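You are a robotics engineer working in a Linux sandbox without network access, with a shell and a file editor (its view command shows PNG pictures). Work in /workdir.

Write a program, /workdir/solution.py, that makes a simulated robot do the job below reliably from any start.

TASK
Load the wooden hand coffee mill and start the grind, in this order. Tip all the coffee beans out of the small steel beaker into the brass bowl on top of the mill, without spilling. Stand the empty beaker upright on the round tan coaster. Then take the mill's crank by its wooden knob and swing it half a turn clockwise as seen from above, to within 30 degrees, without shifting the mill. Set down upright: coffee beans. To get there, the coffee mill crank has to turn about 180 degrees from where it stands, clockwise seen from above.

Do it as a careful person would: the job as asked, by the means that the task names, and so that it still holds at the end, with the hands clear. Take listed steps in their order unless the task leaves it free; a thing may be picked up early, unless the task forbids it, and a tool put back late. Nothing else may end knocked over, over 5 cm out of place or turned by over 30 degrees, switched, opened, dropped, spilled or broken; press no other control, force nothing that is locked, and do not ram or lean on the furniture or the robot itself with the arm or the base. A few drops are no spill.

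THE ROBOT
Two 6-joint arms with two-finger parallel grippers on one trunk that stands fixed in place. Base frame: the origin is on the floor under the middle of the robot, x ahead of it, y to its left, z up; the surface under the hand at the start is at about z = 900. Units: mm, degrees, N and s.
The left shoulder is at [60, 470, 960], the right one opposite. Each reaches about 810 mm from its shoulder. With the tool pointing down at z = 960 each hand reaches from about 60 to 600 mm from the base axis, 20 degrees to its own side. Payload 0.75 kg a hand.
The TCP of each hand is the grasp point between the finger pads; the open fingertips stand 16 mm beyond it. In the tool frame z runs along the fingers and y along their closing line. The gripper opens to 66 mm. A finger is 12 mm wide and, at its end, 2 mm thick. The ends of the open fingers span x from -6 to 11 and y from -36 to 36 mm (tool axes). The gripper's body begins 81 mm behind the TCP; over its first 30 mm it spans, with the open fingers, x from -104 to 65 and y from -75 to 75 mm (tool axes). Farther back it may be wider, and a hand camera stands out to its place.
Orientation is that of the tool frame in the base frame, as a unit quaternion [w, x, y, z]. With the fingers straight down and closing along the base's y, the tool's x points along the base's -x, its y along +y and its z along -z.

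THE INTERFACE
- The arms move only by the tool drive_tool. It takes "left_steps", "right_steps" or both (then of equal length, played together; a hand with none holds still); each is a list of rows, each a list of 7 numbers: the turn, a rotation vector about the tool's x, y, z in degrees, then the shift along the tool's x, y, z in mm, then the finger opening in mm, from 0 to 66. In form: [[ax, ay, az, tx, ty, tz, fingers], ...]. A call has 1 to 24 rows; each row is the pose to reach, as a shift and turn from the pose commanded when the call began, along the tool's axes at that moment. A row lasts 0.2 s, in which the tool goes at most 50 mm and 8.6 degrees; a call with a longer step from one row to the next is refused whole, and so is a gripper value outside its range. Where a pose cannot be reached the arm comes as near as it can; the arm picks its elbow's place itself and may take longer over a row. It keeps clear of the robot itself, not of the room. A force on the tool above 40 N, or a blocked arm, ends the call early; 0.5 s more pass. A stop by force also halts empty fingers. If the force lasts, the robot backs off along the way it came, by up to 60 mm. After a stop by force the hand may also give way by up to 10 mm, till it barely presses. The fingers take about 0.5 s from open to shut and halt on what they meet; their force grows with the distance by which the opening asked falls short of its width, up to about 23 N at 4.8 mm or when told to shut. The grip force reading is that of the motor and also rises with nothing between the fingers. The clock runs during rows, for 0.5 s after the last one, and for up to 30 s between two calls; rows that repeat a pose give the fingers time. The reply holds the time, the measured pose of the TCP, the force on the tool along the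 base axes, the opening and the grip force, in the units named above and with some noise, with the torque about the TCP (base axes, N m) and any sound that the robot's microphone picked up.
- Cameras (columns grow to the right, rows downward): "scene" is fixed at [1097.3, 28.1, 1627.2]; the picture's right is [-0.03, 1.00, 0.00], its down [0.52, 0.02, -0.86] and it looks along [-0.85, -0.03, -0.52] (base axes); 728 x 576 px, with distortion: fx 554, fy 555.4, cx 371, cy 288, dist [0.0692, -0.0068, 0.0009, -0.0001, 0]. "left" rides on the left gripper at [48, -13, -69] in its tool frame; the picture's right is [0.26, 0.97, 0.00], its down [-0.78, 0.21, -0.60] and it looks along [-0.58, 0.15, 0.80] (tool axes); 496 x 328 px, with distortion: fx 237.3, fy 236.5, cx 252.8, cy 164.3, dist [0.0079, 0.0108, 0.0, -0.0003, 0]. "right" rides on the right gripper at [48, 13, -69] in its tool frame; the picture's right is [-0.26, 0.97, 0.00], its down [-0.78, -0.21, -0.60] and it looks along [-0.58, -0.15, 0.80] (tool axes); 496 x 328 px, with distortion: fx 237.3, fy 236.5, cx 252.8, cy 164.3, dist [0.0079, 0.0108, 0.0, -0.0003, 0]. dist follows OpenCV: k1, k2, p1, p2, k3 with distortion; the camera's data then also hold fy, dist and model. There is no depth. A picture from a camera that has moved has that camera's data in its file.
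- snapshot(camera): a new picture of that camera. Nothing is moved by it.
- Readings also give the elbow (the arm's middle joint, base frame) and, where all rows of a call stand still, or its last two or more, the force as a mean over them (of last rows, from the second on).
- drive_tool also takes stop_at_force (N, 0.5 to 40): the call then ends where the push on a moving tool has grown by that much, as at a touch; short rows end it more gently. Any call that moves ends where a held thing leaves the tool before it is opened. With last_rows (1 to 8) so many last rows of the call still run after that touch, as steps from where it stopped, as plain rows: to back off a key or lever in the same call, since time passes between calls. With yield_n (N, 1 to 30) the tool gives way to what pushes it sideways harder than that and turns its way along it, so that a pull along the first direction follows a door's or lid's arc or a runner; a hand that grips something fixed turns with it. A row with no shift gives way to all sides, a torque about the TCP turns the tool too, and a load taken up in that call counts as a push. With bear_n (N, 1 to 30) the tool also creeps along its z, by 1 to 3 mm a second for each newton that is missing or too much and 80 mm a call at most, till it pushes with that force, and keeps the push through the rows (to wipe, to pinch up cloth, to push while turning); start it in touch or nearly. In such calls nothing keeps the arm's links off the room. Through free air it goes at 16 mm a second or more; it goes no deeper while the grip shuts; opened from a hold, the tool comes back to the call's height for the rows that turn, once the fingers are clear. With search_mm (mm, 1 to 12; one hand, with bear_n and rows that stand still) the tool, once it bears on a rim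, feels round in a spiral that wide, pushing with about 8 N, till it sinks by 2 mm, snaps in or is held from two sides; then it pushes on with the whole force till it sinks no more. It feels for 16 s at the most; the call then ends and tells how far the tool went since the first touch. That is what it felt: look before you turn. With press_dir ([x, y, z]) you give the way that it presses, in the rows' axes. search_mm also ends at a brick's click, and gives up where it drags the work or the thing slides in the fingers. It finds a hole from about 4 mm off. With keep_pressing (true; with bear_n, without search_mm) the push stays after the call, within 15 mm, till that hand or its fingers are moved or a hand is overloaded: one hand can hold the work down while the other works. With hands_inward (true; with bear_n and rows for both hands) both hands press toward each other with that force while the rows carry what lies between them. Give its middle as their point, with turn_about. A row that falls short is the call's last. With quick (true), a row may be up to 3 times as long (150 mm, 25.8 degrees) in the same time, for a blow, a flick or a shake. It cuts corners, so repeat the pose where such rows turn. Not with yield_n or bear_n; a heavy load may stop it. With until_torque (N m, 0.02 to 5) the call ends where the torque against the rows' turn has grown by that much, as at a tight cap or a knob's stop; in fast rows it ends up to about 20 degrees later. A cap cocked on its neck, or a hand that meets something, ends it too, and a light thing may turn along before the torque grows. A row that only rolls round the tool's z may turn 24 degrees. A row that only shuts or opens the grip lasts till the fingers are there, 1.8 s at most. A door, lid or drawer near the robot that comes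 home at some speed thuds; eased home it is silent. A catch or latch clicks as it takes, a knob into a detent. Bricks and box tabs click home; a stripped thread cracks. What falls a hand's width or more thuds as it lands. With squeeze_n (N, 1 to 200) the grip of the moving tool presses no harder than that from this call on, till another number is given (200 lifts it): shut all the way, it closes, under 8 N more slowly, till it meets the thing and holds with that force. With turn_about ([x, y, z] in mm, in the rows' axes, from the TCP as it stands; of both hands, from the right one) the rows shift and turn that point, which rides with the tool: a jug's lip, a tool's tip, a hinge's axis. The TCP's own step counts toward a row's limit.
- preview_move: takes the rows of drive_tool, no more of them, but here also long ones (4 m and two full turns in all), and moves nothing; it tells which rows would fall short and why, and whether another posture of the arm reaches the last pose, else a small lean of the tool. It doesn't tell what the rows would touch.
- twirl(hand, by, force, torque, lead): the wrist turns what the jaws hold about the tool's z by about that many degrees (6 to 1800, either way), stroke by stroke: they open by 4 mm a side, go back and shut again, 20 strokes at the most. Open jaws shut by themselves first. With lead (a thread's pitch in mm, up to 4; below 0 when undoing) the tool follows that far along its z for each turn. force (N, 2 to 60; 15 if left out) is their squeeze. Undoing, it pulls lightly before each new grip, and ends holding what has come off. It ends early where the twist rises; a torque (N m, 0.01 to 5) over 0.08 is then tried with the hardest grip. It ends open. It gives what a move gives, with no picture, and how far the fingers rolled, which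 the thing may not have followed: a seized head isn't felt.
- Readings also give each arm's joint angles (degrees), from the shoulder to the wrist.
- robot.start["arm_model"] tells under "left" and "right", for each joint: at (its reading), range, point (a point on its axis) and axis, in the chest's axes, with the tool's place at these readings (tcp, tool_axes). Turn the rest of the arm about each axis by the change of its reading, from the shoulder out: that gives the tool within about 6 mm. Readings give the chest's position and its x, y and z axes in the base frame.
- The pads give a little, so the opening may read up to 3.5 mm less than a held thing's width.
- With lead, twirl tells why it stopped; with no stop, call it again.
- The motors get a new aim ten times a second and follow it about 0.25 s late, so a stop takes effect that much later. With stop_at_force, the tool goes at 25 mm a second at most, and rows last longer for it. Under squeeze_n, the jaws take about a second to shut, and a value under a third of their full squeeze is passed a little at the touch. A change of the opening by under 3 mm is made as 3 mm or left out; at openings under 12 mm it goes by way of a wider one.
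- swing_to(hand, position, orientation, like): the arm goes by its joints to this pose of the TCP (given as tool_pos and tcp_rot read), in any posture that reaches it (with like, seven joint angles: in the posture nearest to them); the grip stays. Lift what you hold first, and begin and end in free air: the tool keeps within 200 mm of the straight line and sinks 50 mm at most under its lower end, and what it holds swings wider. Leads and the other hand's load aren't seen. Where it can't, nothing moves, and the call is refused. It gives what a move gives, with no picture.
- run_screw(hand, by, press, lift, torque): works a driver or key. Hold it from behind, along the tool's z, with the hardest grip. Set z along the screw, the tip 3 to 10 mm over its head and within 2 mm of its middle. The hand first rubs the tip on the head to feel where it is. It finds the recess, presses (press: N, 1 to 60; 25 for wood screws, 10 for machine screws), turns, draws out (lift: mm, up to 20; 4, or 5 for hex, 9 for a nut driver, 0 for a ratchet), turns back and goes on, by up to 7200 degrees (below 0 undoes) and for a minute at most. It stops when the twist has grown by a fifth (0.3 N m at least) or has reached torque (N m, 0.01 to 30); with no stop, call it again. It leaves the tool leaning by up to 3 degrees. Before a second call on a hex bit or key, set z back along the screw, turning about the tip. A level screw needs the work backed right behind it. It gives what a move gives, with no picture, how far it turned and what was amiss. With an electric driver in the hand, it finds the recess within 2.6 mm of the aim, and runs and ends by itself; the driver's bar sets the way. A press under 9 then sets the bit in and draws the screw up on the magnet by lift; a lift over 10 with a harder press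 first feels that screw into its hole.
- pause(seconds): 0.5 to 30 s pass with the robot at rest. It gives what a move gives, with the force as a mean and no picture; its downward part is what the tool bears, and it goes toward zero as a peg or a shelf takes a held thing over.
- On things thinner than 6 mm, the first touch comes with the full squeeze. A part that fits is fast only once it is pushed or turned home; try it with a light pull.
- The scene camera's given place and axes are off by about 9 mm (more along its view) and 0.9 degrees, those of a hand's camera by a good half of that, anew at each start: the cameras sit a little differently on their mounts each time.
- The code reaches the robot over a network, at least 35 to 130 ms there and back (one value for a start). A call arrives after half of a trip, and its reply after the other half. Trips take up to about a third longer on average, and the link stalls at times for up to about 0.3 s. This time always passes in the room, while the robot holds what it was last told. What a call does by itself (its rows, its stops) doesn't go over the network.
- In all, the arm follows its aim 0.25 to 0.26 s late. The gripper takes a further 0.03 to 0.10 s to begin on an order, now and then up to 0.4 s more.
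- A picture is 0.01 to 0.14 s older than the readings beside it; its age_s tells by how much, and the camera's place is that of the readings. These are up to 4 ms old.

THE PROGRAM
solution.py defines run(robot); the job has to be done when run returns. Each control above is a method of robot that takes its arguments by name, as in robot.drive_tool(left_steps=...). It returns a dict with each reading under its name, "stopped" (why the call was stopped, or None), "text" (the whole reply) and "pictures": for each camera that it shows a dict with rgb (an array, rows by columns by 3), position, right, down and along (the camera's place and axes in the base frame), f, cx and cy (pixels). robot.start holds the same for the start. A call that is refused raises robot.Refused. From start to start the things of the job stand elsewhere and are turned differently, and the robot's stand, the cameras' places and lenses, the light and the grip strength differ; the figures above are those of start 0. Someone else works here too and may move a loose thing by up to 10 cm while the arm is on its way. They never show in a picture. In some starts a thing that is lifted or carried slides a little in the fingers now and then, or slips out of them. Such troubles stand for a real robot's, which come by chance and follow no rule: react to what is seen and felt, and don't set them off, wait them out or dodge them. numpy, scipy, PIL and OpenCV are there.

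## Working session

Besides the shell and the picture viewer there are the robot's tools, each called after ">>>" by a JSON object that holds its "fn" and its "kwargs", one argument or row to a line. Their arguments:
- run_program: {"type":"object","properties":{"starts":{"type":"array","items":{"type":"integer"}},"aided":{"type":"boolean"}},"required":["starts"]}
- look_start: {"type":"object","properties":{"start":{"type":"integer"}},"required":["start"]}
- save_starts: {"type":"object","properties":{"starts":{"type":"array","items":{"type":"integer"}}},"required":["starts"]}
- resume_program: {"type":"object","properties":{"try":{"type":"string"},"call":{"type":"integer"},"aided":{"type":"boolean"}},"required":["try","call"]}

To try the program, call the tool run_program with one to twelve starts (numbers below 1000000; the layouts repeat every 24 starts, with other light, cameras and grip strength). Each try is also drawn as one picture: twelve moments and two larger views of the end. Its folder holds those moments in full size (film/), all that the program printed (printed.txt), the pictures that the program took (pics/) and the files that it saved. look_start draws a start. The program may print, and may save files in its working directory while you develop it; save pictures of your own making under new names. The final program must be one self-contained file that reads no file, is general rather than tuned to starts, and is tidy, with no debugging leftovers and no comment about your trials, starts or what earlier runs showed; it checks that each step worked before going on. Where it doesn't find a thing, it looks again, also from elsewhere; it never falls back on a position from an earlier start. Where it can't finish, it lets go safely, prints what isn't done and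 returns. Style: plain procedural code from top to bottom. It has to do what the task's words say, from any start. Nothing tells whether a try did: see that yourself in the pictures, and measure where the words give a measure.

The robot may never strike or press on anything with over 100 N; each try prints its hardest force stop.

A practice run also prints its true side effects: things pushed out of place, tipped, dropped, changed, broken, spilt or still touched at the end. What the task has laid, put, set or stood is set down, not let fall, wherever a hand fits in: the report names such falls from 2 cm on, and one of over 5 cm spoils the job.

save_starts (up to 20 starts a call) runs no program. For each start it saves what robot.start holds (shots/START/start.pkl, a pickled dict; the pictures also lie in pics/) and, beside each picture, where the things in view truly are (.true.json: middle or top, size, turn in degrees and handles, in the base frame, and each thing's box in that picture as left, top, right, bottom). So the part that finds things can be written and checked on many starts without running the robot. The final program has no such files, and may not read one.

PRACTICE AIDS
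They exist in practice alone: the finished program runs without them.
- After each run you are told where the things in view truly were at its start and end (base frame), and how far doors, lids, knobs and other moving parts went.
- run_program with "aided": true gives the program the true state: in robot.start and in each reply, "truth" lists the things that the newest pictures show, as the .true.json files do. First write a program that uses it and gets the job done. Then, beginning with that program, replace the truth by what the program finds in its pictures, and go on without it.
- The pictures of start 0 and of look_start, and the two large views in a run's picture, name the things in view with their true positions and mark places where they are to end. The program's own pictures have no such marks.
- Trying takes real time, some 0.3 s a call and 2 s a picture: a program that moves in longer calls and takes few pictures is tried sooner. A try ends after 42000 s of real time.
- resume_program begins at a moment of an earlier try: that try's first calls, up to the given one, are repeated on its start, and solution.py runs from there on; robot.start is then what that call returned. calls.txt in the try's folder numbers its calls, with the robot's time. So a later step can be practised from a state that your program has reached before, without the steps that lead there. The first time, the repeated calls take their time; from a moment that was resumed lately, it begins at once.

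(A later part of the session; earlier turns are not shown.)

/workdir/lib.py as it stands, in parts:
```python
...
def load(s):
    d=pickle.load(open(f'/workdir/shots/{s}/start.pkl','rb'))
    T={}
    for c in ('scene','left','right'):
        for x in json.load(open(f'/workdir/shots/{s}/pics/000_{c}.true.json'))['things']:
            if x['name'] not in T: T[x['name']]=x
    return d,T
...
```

```bash
cd /workdir && cat src/c_vision.py
```

```text
# ---------------------------------------------------------------- pictures

def make_view(picture):
    """A picture with its lens; `rot` turns base axes into the camera's right, down and along."""
    left, _, right = np.linalg.svd(np.array([picture["right"], picture["down"], picture["along"]], float))
    rgb = np.asarray(picture["rgb"], np.float32)[..., :3]
    return SimpleNamespace(
        rot=left @ right, eye=np.array(picture["position"], float),
        focal=np.array([picture["f"], picture.get("fy", picture["f"])]), centre=np.array([picture["cx"], picture["cy"]]),
        dist=np.array(picture.get("dist", [0] * 5), float), image=cv2.GaussianBlur(rgb, (0, 0), 0.55) / 140,
        fingers=np.zeros(rgb.shape[:2], np.float32))


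def project(view, points):
    local = (points - view.eye) @ view.rot.T
    depth = np.maximum(local[..., 2], 1.0)
    x, y = local[..., 0] / depth, local[..., 1] / depth
    k1, k2, p1, p2, k3 = view.dist
    r2 = np.minimum(x * x + y * y, 3)
    gain = 1 + r2 * (k1 + r2 * (k2 + r2 * k3))
    bent = np.stack([x * gain + 2 * p1 * x * y + p2 * (r2 + 2 * x * x),
                     y * gain + 2 * p2 * x * y + p1 * (r2 + 2 * y * y)], -1)
    return bent * view.focal + view.centre


def sample(image, pixels):
    """The image's channels at pixels of shape (n, ..., 2)."""
    where = pixels.astype(np.float32).reshape(len(pixels), -1, 2)
    values = cv2.remap(image, where, None, cv2.INTER_LINEAR, borderMode=cv2.BORDER_REPLICATE)
    return values.reshape(pixels.shape[:-1] + (-1,))


def in_picture(view, pixels):
    inside = ((pixels > 3) & (pixels < np.array(view.fingers.shape[::-1]) - 4)).all(-1)
    return inside & (sample(view.fingers, pixels)[..., 0] < 0.5)


def edge_normals(view, points, tangents, outward):
    """The pixels of edge points, and unit vectors across the edge there that point outward."""
    pixels = project(view, points)
    along = unit(project(view, points + 0.2 * tangents) - pixels)
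    across = np.stack([along[..., 1], -along[..., 0]], -1)
    sign = ((project(view, points + 0.2 * outward) - pixels) * across).sum(-1, keepdims=True)
    return pixels, np.where(sign < 0, -across, across)


def find_edges(view, pixels, normals, polarity, reach):
    """Along each normal, the offset of the likeliest edge and its strength from 0 to 1.

    Polarity 1 asks for an edge that gets brighter outward, -1 for one that gets darker, 0 for any.
    """
    steps = np.arange(-reach - 1, reach + 1.1, 0.5)
    line = pixels[:, None] + steps[:, None] * normals[:, None]
    aside = (normals[:, ::-1] * [1, -1])[:, None]
    profile = sum(sample(view.image, line + k * aside) for k in (-1, 0, 1)) / 3
    change = profile[:, 2:] - profile[:, :-2]
    slope = np.where(polarity[:, None] == 0, np.linalg.norm(change, axis=2), polarity[:, None] * change.sum(2) * 0.58)
    middle = slope[:, 1:-1]
    peaks = (middle >= slope[:, :-2]) & (middle > slope[:, 2:])
    merit = peaks * np.sqrt(np.maximum(middle, 0)) * np.exp(-(steps[2:-2] / reach) ** 2)
    best, row = merit.argmax(1) + 1, np.arange(len(pixels))
    before, top, after = (slope[row, best + k] for k in (-1, 0, 1))
    offset = steps[best + 1] + 0.5 * np.clip(0.5 * (before - after) / np.minimum(before - 2 * top + after, -1e-6), -1, 1)
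    return offset, np.clip(top / 0.1, 0, 1) * (merit.max(1) > 0)


def robust_step(misfit, value, weights, prior, reach):
    """Lowers the weighted misfit in pixels plus the prior's pull to zero; gives the value and its information."""
    scale = max(0.5, reach / 4)
    for _ in range(3):
        now = misfit(value)
        slopes = np.stack([(misfit(value + step) - now) / 0.01 for step in 0.01 * np.eye(len(value))], 1)
        weighted = slopes * (weights / (1 + (now / scale) ** 2) / (2 * scale) ** 2)[:, None]
        information = slopes.T @ weighted + prior
        value = value - np.linalg.solve(information, weighted.T @ now + prior @ value)
    return value, information


def finger_edges(width):
    """Points, tangents and outward directions along the outline of the two fingers, in the tool's frame."""
    lines = [((8.75, 0, 16), (-0.96, -0.08, 15.85), Z, np.linspace(0.25, 0.75, 6)),
             ((-0.96, -0.08, 15.85), (-15.5, 3.96, -24), -Y, np.linspace(0.08, 1, 14)),
             ((8.75, 2.06, 16), (16.8, 19.4, -24), Z, np.linspace(0.08, 0.7, 14))]
    edges = []
    for mirror in ([1, 1, 1], [1, -1, 1]):
        for a, b, outward, shares in lines:
            a, b = (np.array([a, b]) + width / 2 * Y) * mirror
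            edges += [(a + share * (b - a), unit(b - a), outward * mirror) for share in shares]
    return np.array(edges).transpose(1, 0, 2)


def find_mount(picture, reply, hand):
    """A hand camera's place and rotation in the tool's frame, from the fingers in its picture."""
    view = make_view(picture)
    pos, rot = read_pose(reply, hand)
    eye, axes = rot.T @ (view.eye - pos), view.rot @ rot
    points, tangents, outward = finger_edges(reply[f"{hand}_width"])
    view.image = 0.5 * np.log(view.image + 0.1)

    def mounted(error):
        view.eye, view.rot = eye + error[3:], axes @ turn(error[:3])
        return view

    error, prior = np.zeros(6), np.diag(np.array([0.5] * 3 + [4.5] * 3) ** -2)
    for reach in (40, 30, 20, 12, 8, 5, 3, 2, 2):
        if reach == 3:
            view.image = make_view(picture).image
        pixels, normals = edge_normals(mounted(error), points, tangents, outward)
        offset, strength = find_edges(view, pixels, normals, np.ones(len(points)), reach)
        error, _ = robust_step(lambda e: ((project(mounted(e), points) - pixels) * normals).sum(1) - offset,
                               error, strength, prior, reach)
    mounted(error)
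    return SimpleNamespace(eye=view.eye, rot=view.rot, quality=np.mean((np.abs(offset) < 1) & (strength > 0.2)))


def finger_mask(view, mount, width):
    lens = SimpleNamespace(**{**vars(view), "eye": mount.eye, "rot": mount.rot})
    corners = np.array([(8.75, 0, 16), (8.75, 2, 16), (-1, 0, 16), (-24, 6.5, -48), (22, 30, -48), (22, 6, -48)])
    mask = np.zeros_like(view.fingers)
    for mirror in ([1, 1, 1], [1, -1, 1]):
        cv2.fillConvexPoly(mask, cv2.convexHull(project(lens, (corners + width / 2 * Y) * mirror).astype(np.int32)), 1)
    return cv2.dilate(mask, np.ones((7, 7)))


def camera_pose(w, view, x=None):
    """A camera's place and rotation, as the filter has them."""
    x = w.x if x is None else x
    error = x[AT[f"{view.camera} lens"]]
    if view.camera == "scene":
        return view.given.eye + error[3:], view.given.rot @ turn(error[:3])
    pos, rot = tool_pose(w, view.camera, x)
    mount, tilt, tips = w.mounts[view.camera], turn(error), 10 * Z
    return pos + rot @ (tips + tilt @ (mount.eye - tips)), mount.rot @ (rot @ tilt).T


def snapshot(w, camera):
    """A new picture; the joints' errors may have changed with the posture since the last one."""
    for hand in HANDS:
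        q, at = read_joints(w.reply, hand), AT[f"{hand} joints"]
        travel = min(np.linalg.norm(q - w.pictured[hand]) / 100, 1.5)
        w.cov[at, at] += np.diag(JOINT_DRIFT ** 2) * (travel + 0.03)
        w.pictured[hand] = q
    picture = w.robot.snapshot(camera=camera)["pictures"][camera]
    view = make_view(picture)
    view.camera, view.given = camera, SimpleNamespace(eye=view.eye, rot=view.rot)
    if camera != "scene":
        view.fingers = finger_mask(view, w.mounts[camera], w.reply[f"{camera}_width"])
    view.eye, view.rot = camera_pose(w, view)
    return view


# ---------------------------------------------------------------- outlines of the things

def box_edges(solid, eye):
    _, half, low, _, high, _ = solid
    edges, shares = [], np.linspace(-0.9, 0.9, 10)[:, None]
    for angle in (0, 90, 180, 270):
        face, along = toward(angle), toward(angle + 90)
        seen = eye @ face > half
        for height, cap_seen in ((low, eye[2] < low), (high, eye[2] > high)):
            if seen or cap_seen:
                edges.append((half * (face + shares * along) + height * Z, along, face, 0))
        if seen != (eye @ along > half):
            edges.append((half * (face + along) + np.arange(low + 5, high, 8)[:, None] * Z, Z, face, 0))
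    return edges


def cone_edges(solid, eye, ends):
    _, r0, low, r1, high, x = solid
    eye, flare = eye - x * X, (r1 - r0) / (high - low)
    radius_at_eye, edges = r0 + flare * (eye[2] - low), []
    around = toward(np.arange(0, 360, 7.5 if r0 > 20 else 20))
    for end, radius, height, cap_seen in (("foot", r0, low, eye[2] < low), ("top", r1, high, eye[2] > high)):
        out = around[(around @ eye > radius_at_eye) != cap_seen]
        if end in ends:
            edges.append((x * X + radius * out + height * Z, np.cross(Z, out), out, 0))
    if abs(radius_at_eye) < np.hypot(eye[0], eye[1]):
        heights = np.arange(low + 2.5, high, 4)[:, None]
        for side in (-1, 1):
            out = toward(azimuth(eye) + side * np.degrees(np.arccos(radius_at_eye / np.hypot(eye[0], eye[1]))))
            edges.append((x * X + (r0 + flare * (heights - low)) * out + heights * Z, unit(flare * out + Z), out, 0))
    return edges


def rim_edges(rim, eye, focal):
    """The two sides of a thin bright rim; blur keeps them about a pixel from its middle at least."""
    radius, height, half = rim
    out = toward(np.arange(0, 360, 6))
    middle, tangent = radius * out + height * Z, np.cross(Z, out)
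    across = unit(np.cross(eye - middle, tangent))
    across *= np.sign((across * out).sum(1, keepdims=True) + 1e-9)
    half = np.hypot(half, 0.75 * np.linalg.norm(eye - height * Z) / focal)
    return [(middle - half * across, tangent, across, 1), (middle + half * across, tangent, across, -1)]


def blocked(points, eye, solid):
    """Whether a solid stands between each point and the eye."""
    kind, r0, low, r1, high, x = solid
    flare = (r1 - r0) / (high - low)
    faces = toward(np.arange(0, 360, 90 if kind == "box" else 15)) - flare * Z
    limits = np.r_[r0 - flare * low + x * faces[:, 0], high, -low] - 0.9
    faces = np.vstack([faces, Z, -Z])
    rate = (eye - points) @ faces.T + 1e-9
    crossing = (limits - points @ faces.T) / rate
    return np.where(rate < 0, crossing, 0).max(-1) < np.where(rate > 0, crossing, 1).min(-1)


def outline(name, eye, focal):
    """Points, tangents, outward directions and polarities of a thing's edges, seen from an eye in its frame."""
    edges, rims = [], []
    open_top = name in RIMS and unit(eye - RIMS[name][1] * Z)[2] > 0.15
    if open_top:
        rims = rim_edges(RIMS[name], eye, focal)
    for solid in SOLIDS[name]:
        ends = solid[0] + (" top" if name == "cup" and not open_top else "")
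        edges += box_edges(solid, eye) if solid[0] == "box" else cone_edges(solid, eye, ends)
    if name == "crank":
        along = np.arange(10, 60, 3)[:, None] * X + CRANK_TOP * Z
        edges += [(along + 6 * side * Y, X, side * Y, -1) for side in (-1, 1)]
    points, tangents, outward, polarity = (
        np.vstack([np.broadcast_to(edge[k], edge[0].shape) for edge in rims + edges]) for k in range(4))
    hidden = np.any([blocked(points, eye, solid) for solid in SOLIDS[name]], 0)
    hidden[:sum(len(rim[0]) for rim in rims)] = False
    return points[~hidden], tangents[~hidden], outward[~hidden], polarity[~hidden, 0]


def in_sight(w, camera, eye, name, points):
    """Whether points of a thing are seen past the other things and the arms."""
    seen = np.ones(points.shape[:-1], bool)
    for other in sorted(w.known - {name, "coaster"}):
        foot, rot = thing_pose(w, other)
        for solid in SOLIDS[other]:
            seen &= ~blocked((points - foot) @ rot, (eye - foot) @ rot, solid)
    for hand in HANDS:
        if hand != camera:
            for centre, radius in zip(*arm_balls(hand, true_joints(w, hand), w.reply[f"{hand}_width"])):
                seen &= to_rod(centre, points, eye, radius) > 0
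    return seen


def seen_outline(w, view, name, foot, rot):
    """The part of a thing's outline that the picture can show, relative to its foot, and its share of the whole."""
    points, tangents, outward, polarity = outline(name, (view.eye - foot) @ rot, view.focal[0])
    points, tangents, outward = points @ rot.T, tangents @ rot.T, outward @ rot.T
    seen = in_picture(view, project(view, foot + points)) & in_sight(w, view.camera, view.eye, name, foot + points)
    return points[seen], tangents[seen], outward[seen], polarity[seen], seen.mean()


# ---------------------------------------------------------------- fitting, searching and the filter

def pose_slopes(w, view, name, x):
    """How a thing's turn and shift against the camera change with the filter's state."""
    def relative(state):
        eye, axes = camera_pose(w, view, state)
        foot, rot = thing_pose(w, name, state)
        return (axes @ (foot - eye)) @ view.rot, view.rot.T @ axes @ rot

    foot, rot = relative(x)
    parts = [f"{view.camera} lens", f"{view.camera} joints", name, "mill" if name == "crank" else name]
    parts += [f"{w.holder} joints", "grasp"] if name == "cup" and w.holder else []
    slopes = np.zeros((6, len(x)))
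    for part in set(parts) & set(AT):
        for k in range(AT[part].start, AT[part].stop):
            moved_foot, moved_rot = relative(x + 0.01 * (np.arange(len(x)) == k))
            slopes[:, k] = np.r_[turn_vector(moved_rot @ rot.T), moved_foot - foot] / 0.01
    return slopes


def fit(w, view, name, x, cov):
    """Fits a thing's outline near its place in the state x. Gives the updated state and how well it fits."""
    view.eye, view.rot = camera_pose(w, view, x)
    foot, rot = thing_pose(w, name, x)
    slopes = pose_slopes(w, view, name, x)
    ray = foot - view.eye
    spread = slopes @ cov @ slopes.T + np.diag([0.3] * 3 + [0.4] * 3) ** 2
    spread[3:, 3:] += np.outer(ray, ray) * 0.005 ** 2
    prior, error = np.linalg.inv(spread), np.zeros(6)
    blur = np.sqrt(np.trace(spread[3:, 3:])) * view.focal[0] / max(np.linalg.norm(ray), 100)
    for reach in [r for r in (10, 8, 6, 4) if r < 2.5 * blur + 2] + [3, 2, 2]:
        turned = turn(error[:3])
        points, tangents, outward, polarity, share = seen_outline(w, view, name, foot + error[3:], turned @ rot)
        if len(points) < 15:
            return SimpleNamespace(quality=0.0, share=0.0, surprise=0.0)
        pixels, normals = edge_normals(view, foot + error[3:] + points, tangents, outward)
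        offset, strength = find_edges(view, pixels, normals, polarity, reach)
        points = points @ turned

        def misfit(e):
            return ((project(view, foot + e[3:] + points @ turn(e[:3]).T) - pixels) * normals).sum(1) - offset

        error, information = robust_step(misfit, error, strength, prior, reach)
    gain = cov @ slopes.T @ prior
    return SimpleNamespace(
        quality=np.mean(np.minimum(2 * strength, 1) * np.exp(-(misfit(error) / 0.9) ** 2)), share=share,
        surprise=error @ prior @ error, x=x + gain @ error,
        cov=cov - gain @ (spread - np.linalg.inv(information)) @ gain.T)


def reset(x, cov, part, value, sigma):
    """The filter's state with one part set anew."""
    x, cov, at = x.copy(), cov.copy(), AT[part]
    x[at], cov[at, :], cov[:, at] = value, 0, 0
    cov[at, at] = np.diag(np.square(sigma))
    return x, cov


def colours(view, points):
    """Median brightness, blueness and greenness (as logarithms) at groups of points of shape (n, m, 3)."""
    red, green, blue = np.moveaxis(np.log(sample(view.image, project(view, points)) + 0.06), -1, 0)
    return np.moveaxis(np.median([(red + green) / 2, blue - red, green - red], axis=-1), 0, -1)


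def looks_like(view, name, feet):
    """From 0 to 1, how well the colours at these places suit a thing that stands there."""
    ring = toward(np.arange(0, 360, 30))
    spots = np.stack(grid(np.arange(280, 620, 20), np.arange(-350, 350, 20), [TABLE]), 1)
    spots = spots[in_picture(view, project(view, spots))]
    if len(spots) < 10:
        return np.ones(len(feet))
    table = colours(view, spots[:, None])
    table = np.median(table[table[:, 0] >= np.percentile(table[:, 0], 45)], 0)

    def shade(radius, height):
        return (colours(view, feet[:, None] + radius * ring + height * Z) - table).T

    def above(value, low, high):
        return np.clip((value - low) / (high - low), 0, 1)

    if name == "mill":
        light, blue, _ = shade(45, 70)
        return above(-light, 0.05, 0.3) * above(-blue - table[1], 0.05, 0.2)
    if name == "cup":
        light, blue, green = shade(17, CUP_HEIGHT)
        return above(-light, 0.1, 0.4) * above(0.45 - np.abs(blue + table[1]) - np.abs(green + table[2]), 0, 0.15)
    (light, blue, green), (_, blue_around, _) = shade(38, COASTER_HEIGHT), shade(60, 0)
    return above(blue_around - blue, 0.02, 0.1) * above(light, -0.9, -0.6) * above(green, -0.3, -0.18)


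def likely_places(w, view, name, low, high):
    """The few places (x, y, yaw) in a rectangle of the table where a thing's outline suits the picture best."""
    distance = np.linalg.norm(np.r_[(low + high) / 2, TABLE + 50] - view.eye)
    step = np.clip(3 * distance / view.focal[0], 3, 5)
    soft = cv2.GaussianBlur(view.image, (0, 0), 0.5 * step * view.focal[0] / distance)
    slope_x, slope_y = (cv2.Sobel(soft, cv2.CV_32F, dx, 1 - dx, scale=1 / 8) for dx in (1, 0))
    field = np.dstack([slope_x.sum(2), slope_y.sum(2), (slope_x ** 2 - slope_y ** 2).sum(2), 2 * (slope_x * slope_y).sum(2)])
    size = np.sqrt(np.hypot(field[..., 2], field[..., 3]))[..., None] + 0.025
    field /= np.dstack([1.7 * size, 1.7 * size, size ** 2, size ** 2])
    found = []
    for corner in zip(*grid(np.arange(low[0], high[0], 60), np.arange(low[1], high[1], 60))):
        feet = np.stack(grid(np.arange(0, 60, step), np.arange(0, 60, step), [TABLE]), 1) + [*corner, 0]
        feet = feet[in_picture(view, project(view, feet + SOLIDS[name][-1][4] / 2 * Z)) & (feet[:, :2] <= high).all(1)]
        feet = feet[looks_like(view, name, feet) > 0.3] if len(feet) else feet
        for yaw in (np.arange(-45, 45, 9) if name == "mill" else [0]) if len(feet) else []:
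            rot, middle = about(Z, yaw), feet.mean(0)
            points, tangents, outward, polarity = outline(name, (view.eye - middle) @ rot, view.focal[0])
            keep = polarity >= 0
            points, polarity = points[keep] @ rot.T, polarity[keep]
            nx, ny = edge_normals(view, middle + points, tangents[keep] @ rot.T, outward[keep] @ rot.T)[1].T
            pixels = project(view, feet[:, None] + points)
            gx, gy, along, askew = np.moveaxis(sample(field, pixels), -1, 0)
            suits = np.where(polarity > 0, gx * nx + gy * ny, along * (nx * nx - ny * ny) + askew * 2 * nx * ny)
            score = (suits * in_picture(view, pixels)).mean(1)
            found.append((score.max(), *feet[score.argmax(), :2], yaw))
    places = []
    for _, *place in sorted(found, reverse=True):
        if len(places) < 4 and all(np.hypot(place[0] - p[0], place[1] - p[1]) > 12 for p in places):
            places.append(place)
    return places


def search(w, view, name, low, high):
    """The best fit of a thing that may stand anywhere in a rectangle of the table."""
    view.eye, view.rot = camera_pose(w, view)
    best = SimpleNamespace(quality=0.0, share=0.0, surprise=0.0)
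    for x, y, yaw in likely_places(w, view, name, low, high):
        value, sigma = {"mill": ([x, y, yaw], [25, 25, 6]), "cup": ([x, y, 0], [20, 20, 1]),
                        "coaster": ([x, y], [20, 20])}[name]
        result = fit(w, view, name, *reset(w.x, w.cov, name, value, sigma))
        if result.share > 0.35:
            result.quality *= looks_like(view, name, np.array([[x, y, TABLE]]))[0] ** 0.3
            best = max(best, result, key=lambda r: r.quality)
    return best
```

```bash
cd /workdir && cat lib.py dev/off.py dev/t10.py dev/t11.py; cat shots/0/pics/*scene*.true.json 2>/dev/null | head -150; ls shots/0 shots/0/pics; nproc
```

```text
import json,pickle,numpy as np,cv2
from PIL import Image
def load(s):
    d=pickle.load(open(f'/workdir/shots/{s}/start.pkl','rb'))
    T={}
    for c in ('scene','left','right'):
        for x in json.load(open(f'/workdir/shots/{s}/pics/000_{c}.true.json'))['things']:
            if x['name'] not in T: T[x['name']]=x
    return d,T
def sheet(ims,cols,path):
    h=max(i.shape[0] for i in ims);w=max(i.shape[1] for i in ims)
    rows=(len(ims)+cols-1)//cols
    W=np.zeros((rows*h,cols*w,3),np.uint8)
    for k,i in enumerate(ims):
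        W[(k//cols)*h:(k//cols)*h+i.shape[0],(k%cols)*w:(k%cols)*w+i.shape[1]]=i
    Image.fromarray(W).save(path)
def crop(rgb,cx,cy,r,scale):
    M=np.array([[scale,0,(r-cx)*scale],[0,scale,(r-cy)*scale]],float)
    return cv2.warpAffine(rgb,M,(int(2*r*scale),int(2*r*scale)),flags=cv2.INTER_CUBIC)
import glob
def log(run,start=None):
    d=glob.glob(f'/workdir/runs/{run:03d}_'+('*' if start is None else f'start{start}'))[0]
    return pickle.load(open(d+'/log.pkl','rb'))
def pics(L,cams=('left','right','scene')):
    return [(t,c,p) for t,r in L for c,p in r['pictures'].items() if c in cams]
def label(im,t):
    im=np.ascontiguousarray(im).copy(); cv2.putText(im,t,(4,14),0,0.5,(255,255,0),1,cv2.LINE_AA); return im
import sys; sys.path[:0]=['/workdir']
from lib import *
import glob,time
for f in sorted(glob.glob('/workdir/src/*.py')): exec(compile(open(f).read(),f,'exec'))
np.set_printoptions(precision=1,suppress=True,linewidth=170)
class Fake:
    def __init__(s,d): s.d=d;s.start=d
    def snapshot(s,camera): return s.d
def blank(d):
    w=SimpleNamespace(robot=Fake(d),reply=d,x=np.zeros(ENDS[-1]),cov=np.diag(np.concatenate(list(PRIOR.values()))**2),known=set(),holder=None,grasp=None,pictured={h:read_joints(d,h) for h in HANDS})
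    return w
def draw(w,view,names,x=None,size=None,r=None):
    x=w.x if x is None else x
    view.eye,view.rot=camera_pose(w,view,x);U=[]
    for n in names:
        foot,rot=thing_pose(w,n,x);U.append(project(view,foot+seen_outline(w,view,n,foot,rot)[0]))
    U=np.vstack(U);rgb=np.clip(view.image*140,0,255).astype(np.uint8)
    if size is None or not len(U):
        im=rgb.copy();V=U
    else:
        c=(U.max(0)+U.min(0))/2;r=r or (U.max(0)-U.min(0)).max()/2+10;k=size/2/r;im=crop(rgb,c[0],c[1],r,k);V=(U-c+r)*k
    for u in V: cv2.circle(im,(int(round(u[0])),int(round(u[1]))),1,(0,255,0),-1)
    return im
exec(open('/workdir/dev/off.py').read())
bad=[];Q=[];t0=time.time()
for s in range(int(sys.argv[1]),int(sys.argv[2])):
    d,T=load(s);w=blank(d);w.mounts={h:find_mount(d['pictures'][h],d,h) for h in HANDS}
    v=snapshot(w,'scene');line=f'{s} mounts '+' '.join('%.2f'%w.mounts[h].quality for h in HANDS);row=[w.mounts[h].quality for h in HANDS];flag=min(row)<.7
    for n,k in (('mill','coffee mill'),('cup','coffee bean cup'),('coaster','coaster')):
        r=search(w,v,n,np.array([220,-540.]),np.array([660,440.]))
        e=np.linalg.norm(r.x[AT[n]][:2]-T[k]['centre'][:2]) if r.quality>0 else 999
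        line+=f' | {n} q {r.quality:.2f} sh {r.share:.2f} e {e:.0f}';row+=[r.quality,e]
        if e<50:
            w.x,w.cov=r.x,r.cov;w.known.add(n)
        if e>50 or r.quality<.45:
            flag=True;b=T[k]['box'];bad.append(label(crop(d['pictures']['scene']['rgb'],(b[0]+b[2])/2,(b[1]+b[3])/2,80,1.5),f'{s} {n} {e:.0f}'))
    Q.append(row)
    if flag: print(line)
print(np.percentile(Q,[0,10,50,90,100],axis=0).round(2).tolist(),time.time()-t0)
if bad: sheet(bad,6,'/tmp/a.png')
exec(open('/workdir/dev/off.py').read())
def world(s):
    d,T=load(s);w=blank(d);m=T['coffee mill'];w.x[AT['mill']]=[*m['centre'][:2],m['yaw']-90];w.x[AT['bridge']]=180;w.x[AT['crank']]=m['yaw']-40
    w.x[AT['cup']]=[*T['coffee bean cup']['centre'][:2],0];w.x[AT['coaster']]=T['coaster']['centre'][:2];w.known={'mill','cup','coaster','crank'};return w
TT=[0,30,50,65,80,95,125];RR=[110,85,55,38,33,32,35];ZZ=[50,42,34,25,15,10,9]
def pour(w,side,phi,tilt,lift=0):
    foot,lean=cup_in_tool(w)
    side,phi=side[:,None],phi[:,None]
    lip=thing_pose(w,'mill')[0]+toward(side)*np.interp(tilt,TT,RR)[:,None]+(BOWL_TOP+lift+np.interp(tilt,TT,ZZ))[:,None]*Z
    cup=about(Z,side+180)@about(Y,tilt)
    base=lip-apply(cup,[CUP_RIM,0,CUP_HEIGHT]);rot=cup@about(Z,-phi)@lean.T
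    return base-apply(rot,foot),rot
if __name__=='__main__':
  for al,h in ((12,58),(15,54),(20,50),(20,45),(25,45),(30,40)):
    out=[]
    for s in (0,1,2,4,8,12,19,20):
        w=world(s);w.holder='right';R=pointing(0,al);w.grasp=(R.T@(-h*Z),R.T)
        side,phi=grid(np.arange(-120,20,10),np.arange(20,121,10));tilt=np.arange(0,126,12.5)
        q=joint_path('right',*pour(w,side,phi,tilt));m=path_merit(w,'right',q,30,width=57);k=m.argmax()
        out.append('%d/%d/%.0f/%.0f'%(side[k]-w.x[AT['mill']][2],phi[k],clearance(w,'right',q[k],width=57).min(),m[k]))
    print(al,h,'table gap %.0f'%(h+77*np.sin(np.radians(al))-48*np.cos(np.radians(al))-17),out)
{"time_s": 0.0, "things": [{"name": "coffee bean cup", "centre": [333.0, -164.0, 943.0], "size": [62.0, 62.0, 85.0], "yaw": 158.0, "tilt": 0, "foot_top_z": [900.0, 985.0], "box": [261, 359, 297, 417]}, {"name": "coffee mill", "centre": [470.0, -63.0, 992.0], "size": [130.0, 130.0, 185.0], "yaw": 90.0, "tilt": 0, "foot_top_z": [900.0, 1085.0], "box": [281, 361, 372, 502]}, {"name": "coaster", "centre": [398.0, 158.0, 903.0], "size": [94.0, 94.0, 7.0], "yaw": -1.0, "tilt": 0, "foot_top_z": [900.0, 907.0], "box": [435, 413, 491, 457]}, {"name": "coffee mill crank", "centre": [505.0, -21.0, 1113.0], "handles": [[515.0, -9.0, 1124.0]], "moves": "turns", "axis": [0.0, 0.0, -1.0], "pivot": [470.0, -63.0, 1084.0], "now": 40.0, "shut_open": [0.0, 360.0], "box": [319, 365, 369, 400]}, {"name": "egg cup", "centre": [330.0, -613.0, 924.0], "size": [46.0, 46.0, 48.0], "yaw": 90.0, "tilt": 0, "foot_top_z": [900.0, 948.0], "box": [17, 375, 54, 412]}, {"name": "water jug", "centre": [581.0, -392.0, 975.0], "size": [136.0, 92.0, 150.0], "yaw": -100.0, "tilt": 0, "foot_top_z": [900.0, 1050.0], "handles": [[571.0, -451.0, 983.0]], "box": [27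, 431, 143, 558]}, {"name": "kitchen scale tare button", "centre": [569.0, 345.0, 919.0], "handles": [[569.0, 345.0, 921.0]], "moves": "slides", "axis": [0.0, 0.0, -1.0], "now": -0.0, "shut_open": [0.0, 2.0], "box": [603, 515, 618, 528]}, {"name": "wooden spoon", "centre": [560.0, -640.0, 908.0], "size": [299.0, 48.0, 16.0], "yaw": -87.0, "tilt": 0, "foot_top_z": [900.0, 916.0], "handles": [[557.0, -581.0, 906.0]], "box": [-4, 503, 39, 514]}, {"name": "kitchen scale", "centre": [655.0, 400.0, 909.0], "size": [170.0, 220.0, 18.0], "yaw": -90.0, "tilt": 0, "foot_top_z": [900.0, 918.0], "box": [587, 508, 748, 587]}]}shots/0:
pics
start.pkl

shots/0/pics:
000_left.json
000_left.png
000_left.true.json
000_right.json
000_right.png
000_right.true.json
000_scene.json
000_scene.png
000_scene.true.json
2
```

View /workdir/start0/pics/000_scene.png

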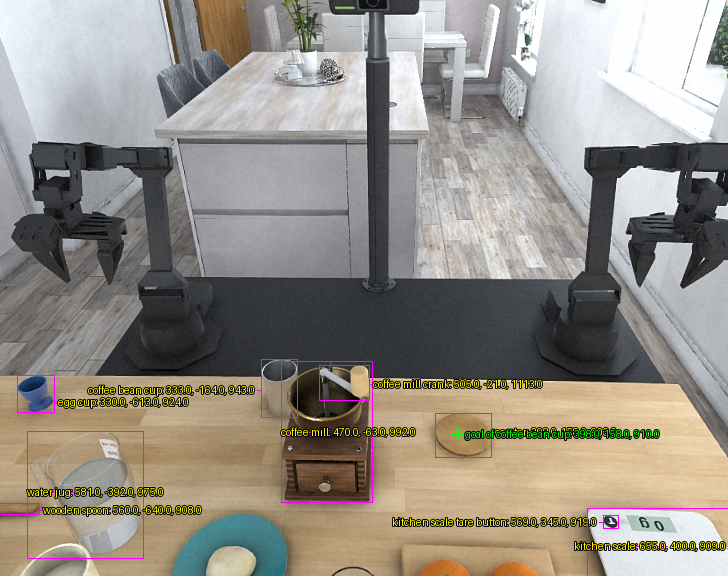

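```bash
cd /workdir && ls runs runs/003_start0 runs/005* ; cat dev/base.py; cat dev/e2.py; head -c 1500 runs/005_start*/printed.txt; python -c "
from lib import *
for s in range(24):
    d,T=load(s);m=T['coffee mill'];print(s,'cup',T['coffee bean cup']['centre'][:2],'mill',m['centre'][:2],m['yaw']-90,'coaster',T['coaster']['centre'][:2] if 'coaster' in T else None)
"
```

```text
runs:
003_start0
004_start1
004_start2
004_start4
004_start5
005_start9

runs/003_start0:
calls.txt
film
film.png
log.pkl
pics
printed.txt
solution.py

runs/005_start9:
calls.txt
film
film.png
log.pkl
pics
printed.txt
solution.py
import numpy as np, cv2, pickle, time
from scipy.spatial.transform import Rotation as Rot
np.set_printoptions(precision=1,suppress=True)
LOG=[];VERBOSE=0
def keep(tag,r):
    LOG.append((tag,r)); return r
def dump():
    pickle.dump(LOG,open('log.pkl','wb'))
def q2R(q): return Rot.from_quat([q[1],q[2],q[3],q[0]]).as_matrix()
def R2q(R):
    x,y,z,w=Rot.from_matrix(R).as_quat(); return [float(w),float(x),float(y),float(z)]
def pose(r,h): return np.array(r[h+'_tool_pos'],float),q2R(r[h+'_tcp_rot'])
def rot(axis,deg):
    a=np.array(axis,float); return Rot.from_rotvec(a/np.linalg.norm(a)*np.radians(deg)).as_matrix()
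def aim(head,pitch,roll=0):
    return rot([0,0,1],head)@rot([0,1,0],90+pitch)@rot([0,0,1],roll)
SH={'left':np.array([60,470,960.]),'right':np.array([60,-470,960.])}
def heading(h,p): return np.degrees(np.arctan2(p[1]-SH[h][1],p[0]-SH[h][0]))
CMD={};GRIP={'left':66,'right':66}
def show(tag,r,h):
    p,R=pose(r,h);c,C=CMD[h]
    r['cmd']={k:v for k,v in CMD.items()}
    if VERBOSE: print(tag,'t',r['time_s'],'pos',p,'err',p-c,'rerr',np.degrees(Rot.from_matrix(R@C.T).as_rotvec()),'F',r[h+'_ft_force'],'w',r[h+'_width'],r[h+'_finger_force'],'J',r[h+'_joint angles'],r['stopped'],list(r['pictures']))
def swing(robot,h,p,R,tag='swing',like=None):
    kw={} if like is None else {'like':like}
    r=robot.swing_to(hand=h,position=[float(v) for v in p],orientation=R2q(R),**kw)
    CMD[h]=(np.array(p,float),R); show(tag,r,h); return keep(tag,r)
def path(robot,h,poses,grip=None,tag='path',**kw):
    if grip is not None: GRIP[h]=grip
    for i in range(0,len(poses),24):
        c,C=CMD[h]
        rows=[[*np.degrees(Rot.from_matrix(C.T@R).as_rotvec()),*(C.T@(p-c)),GRIP[h]] for p,R in poses[i:i+24]]
        r=robot.drive_tool(**{h+'_steps':[[float(v) for v in w] for w in rows]},**kw)
        CMD[h]=poses[i:i+24][-1]
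        show(tag,r,h); keep(tag,r)
        if r['stopped']: print(r['text']); break
    return r
def go(robot,h,p,R=None,grip=None,mm=25,deg=6,tag='go',hold=0,**kw):
    c,C=CMD[h]; p=np.array(p,float); R=C if R is None else R
    v=Rot.from_matrix(C.T@R).as_rotvec()
    n=int(max(1,np.ceil(np.linalg.norm(p-c)/mm),np.ceil(np.degrees(np.linalg.norm(v))/deg)))
    return path(robot,h,[(c+(p-c)*k/n,C@Rot.from_rotvec(v*k/n).as_matrix()) for k in list(range(1,n+1))+[n]*hold],grip,tag,**kw)
def snap(robot,cam,tag):
    return keep(tag+'_'+cam,robot.snapshot(camera=cam))
def truth(r,T={}):
    t=r.get('truth')
    if isinstance(t,dict): t=t.get('things',t)
    for x in t or []: T[x['name']]=x
    return T
def safe(p,R,mill):
    H=HULL@R.T+p
    return all(z>1165 or (z>1020 and x<330 and np.hypot(x-mill[0],y-mill[1])>170) for x,y,z in H) and (abs(H[:,1])<600).all() and (H[:,0]>120).all()
def run(robot):
    s=robot.start; keep('start',s)
    T=truth(s)
    for h in SH: CMD[h]=pose(s,h)
    mill=np.array(T['coffee mill']['centre']); rng=np.random.default_rng(int(mill[0]))
    try:
        for h in ('right','left'):
            for g in (45,25,66):
                go(robot,h,CMD[h][0],grip=g,tag='g',hold=3); snap(robot,h,'g%d'%g)
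            p,R=pose(s,h);P=s['pictures'][h];cam=R.T@(P['position']-p);A=np.array([P['right'],P['down'],P['along']])@R
            ray=A.T@np.array([0,-0.2,1]);ray/=np.linalg.norm(ray)
            q=q0=joints(s,h);n=0;tries=0
            while n<14 and tries<40000:
                tries+=1
                R=aim(heading(h,mill)+rng.uniform(-50,50),rng.uniform(0,100),rng.uniform(-170,170))
                if not 0.25<-(R@ray)[2]: continue
                p=mill-R@ray*rng.uniform(230,400)-R@cam
                q1=ik(h,p,R)
                if q1 is None or abs(q1[4])<15 or abs(q1[3])>80 or q1[4]*q[4]<0 or not safe(p,R,mill): continue
                F=jpath(h,q,q1)
                if not all(safe(a,b,mill) for a,b in F) or len(F)>40: continue
                r=path(robot,h,F+[F[-1]],tag='pose');snap(robot,h,'mill');q=q1;n+=1
                if np.linalg.norm(pose(r,h)[0]-p)>12 or r['stopped']: print(r['text']);break
            r=path(robot,h,jpath(h,q,q0),tag='home')
    finally:
        dump()
0 cup [333.0, -164.0] mill [470.0, -63.0] 0.0 coaster [398.0, 158.0]
1 cup [522.0, -192.0] mill [480.0, -33.0] 29.0 coaster [332.0, 288.0]
2 cup [400.0, -291.0] mill [466.0, -110.0] -27.0 coaster [418.0, 123.0]
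3 cup [375.0, -201.0] mill [495.0, -28.0] -19.0 coaster [306.0, 115.0]
4 cup [327.0, -223.0] mill [411.0, -54.0] -22.0 coaster [374.0, 183.0]
5 cup [479.0, -284.0] mill [413.0, -29.0] -26.0 coaster [358.0, 194.0]
6 cup [306.0, -332.0] mill [450.0, -64.0] -6.0 coaster [292.0, 65.0]
7 cup [534.0, -281.0] mill [480.0, -87.0] 17.0 coaster [377.0, 112.0]
8 cup [393.0, -405.0] mill [476.0, -131.0] 12.0 coaster [410.0, 50.0]
9 cup [492.0, -229.0] mill [503.0, 7.0] -19.0 coaster [500.0, 177.0]
10 cup [454.0, -337.0] mill [544.0, -64.0] -10.0 coaster [478.0, 123.0]
11 cup [462.0, -416.0] mill [469.0, -15.0] -11.0 coaster [291.0, 13.0]
12 cup [278.0, -285.0] mill [410.0, -45.0] 9.0 coaster [312.0, 261.0]
13 cup [509.0, -310.0] mill [510.0, -64.0] -20.0 coaster [445.0, 233.0]
14 cup [330.0, -320.0] mill [409.0, -53.0] -5.0 coaster [374.0, 132.0]
15 cup [355.0, -347.0] mill [501.0, -37.0] -18.0 coaster [392.0, 166.0]
16 cup [341.0, -185.0] mill [482.0, -18.0] -2.0 coaster [321.0, 89.0]
17 cup [317.0, -283.0] mill [458.0, -82.0] -24.0 coaster [498.0, 102.0]
18 cup [317.0, -223.0] mill [498.0, 33.0] -3.0 coaster [416.0, 217.0]
19 cup [369.0, -223.0] mill [498.0, 112.0] -9.0 coaster [331.0, 205.0]
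20 cup [490.0, -185.0] mill [555.0, -50.0] 0.0 coaster [420.0, 74.0]
21 cup [423.0, -270.0] mill [469.0, -118.0] 15.0 coaster [507.0, 72.0]
22 cup [284.0, -250.0] mill [458.0, -71.0] 29.0 coaster [321.0, 108.0]
23 cup [312.0, -156.0] mill [476.0, -47.0] -18.0 coaster [425.0, 206.0]
```

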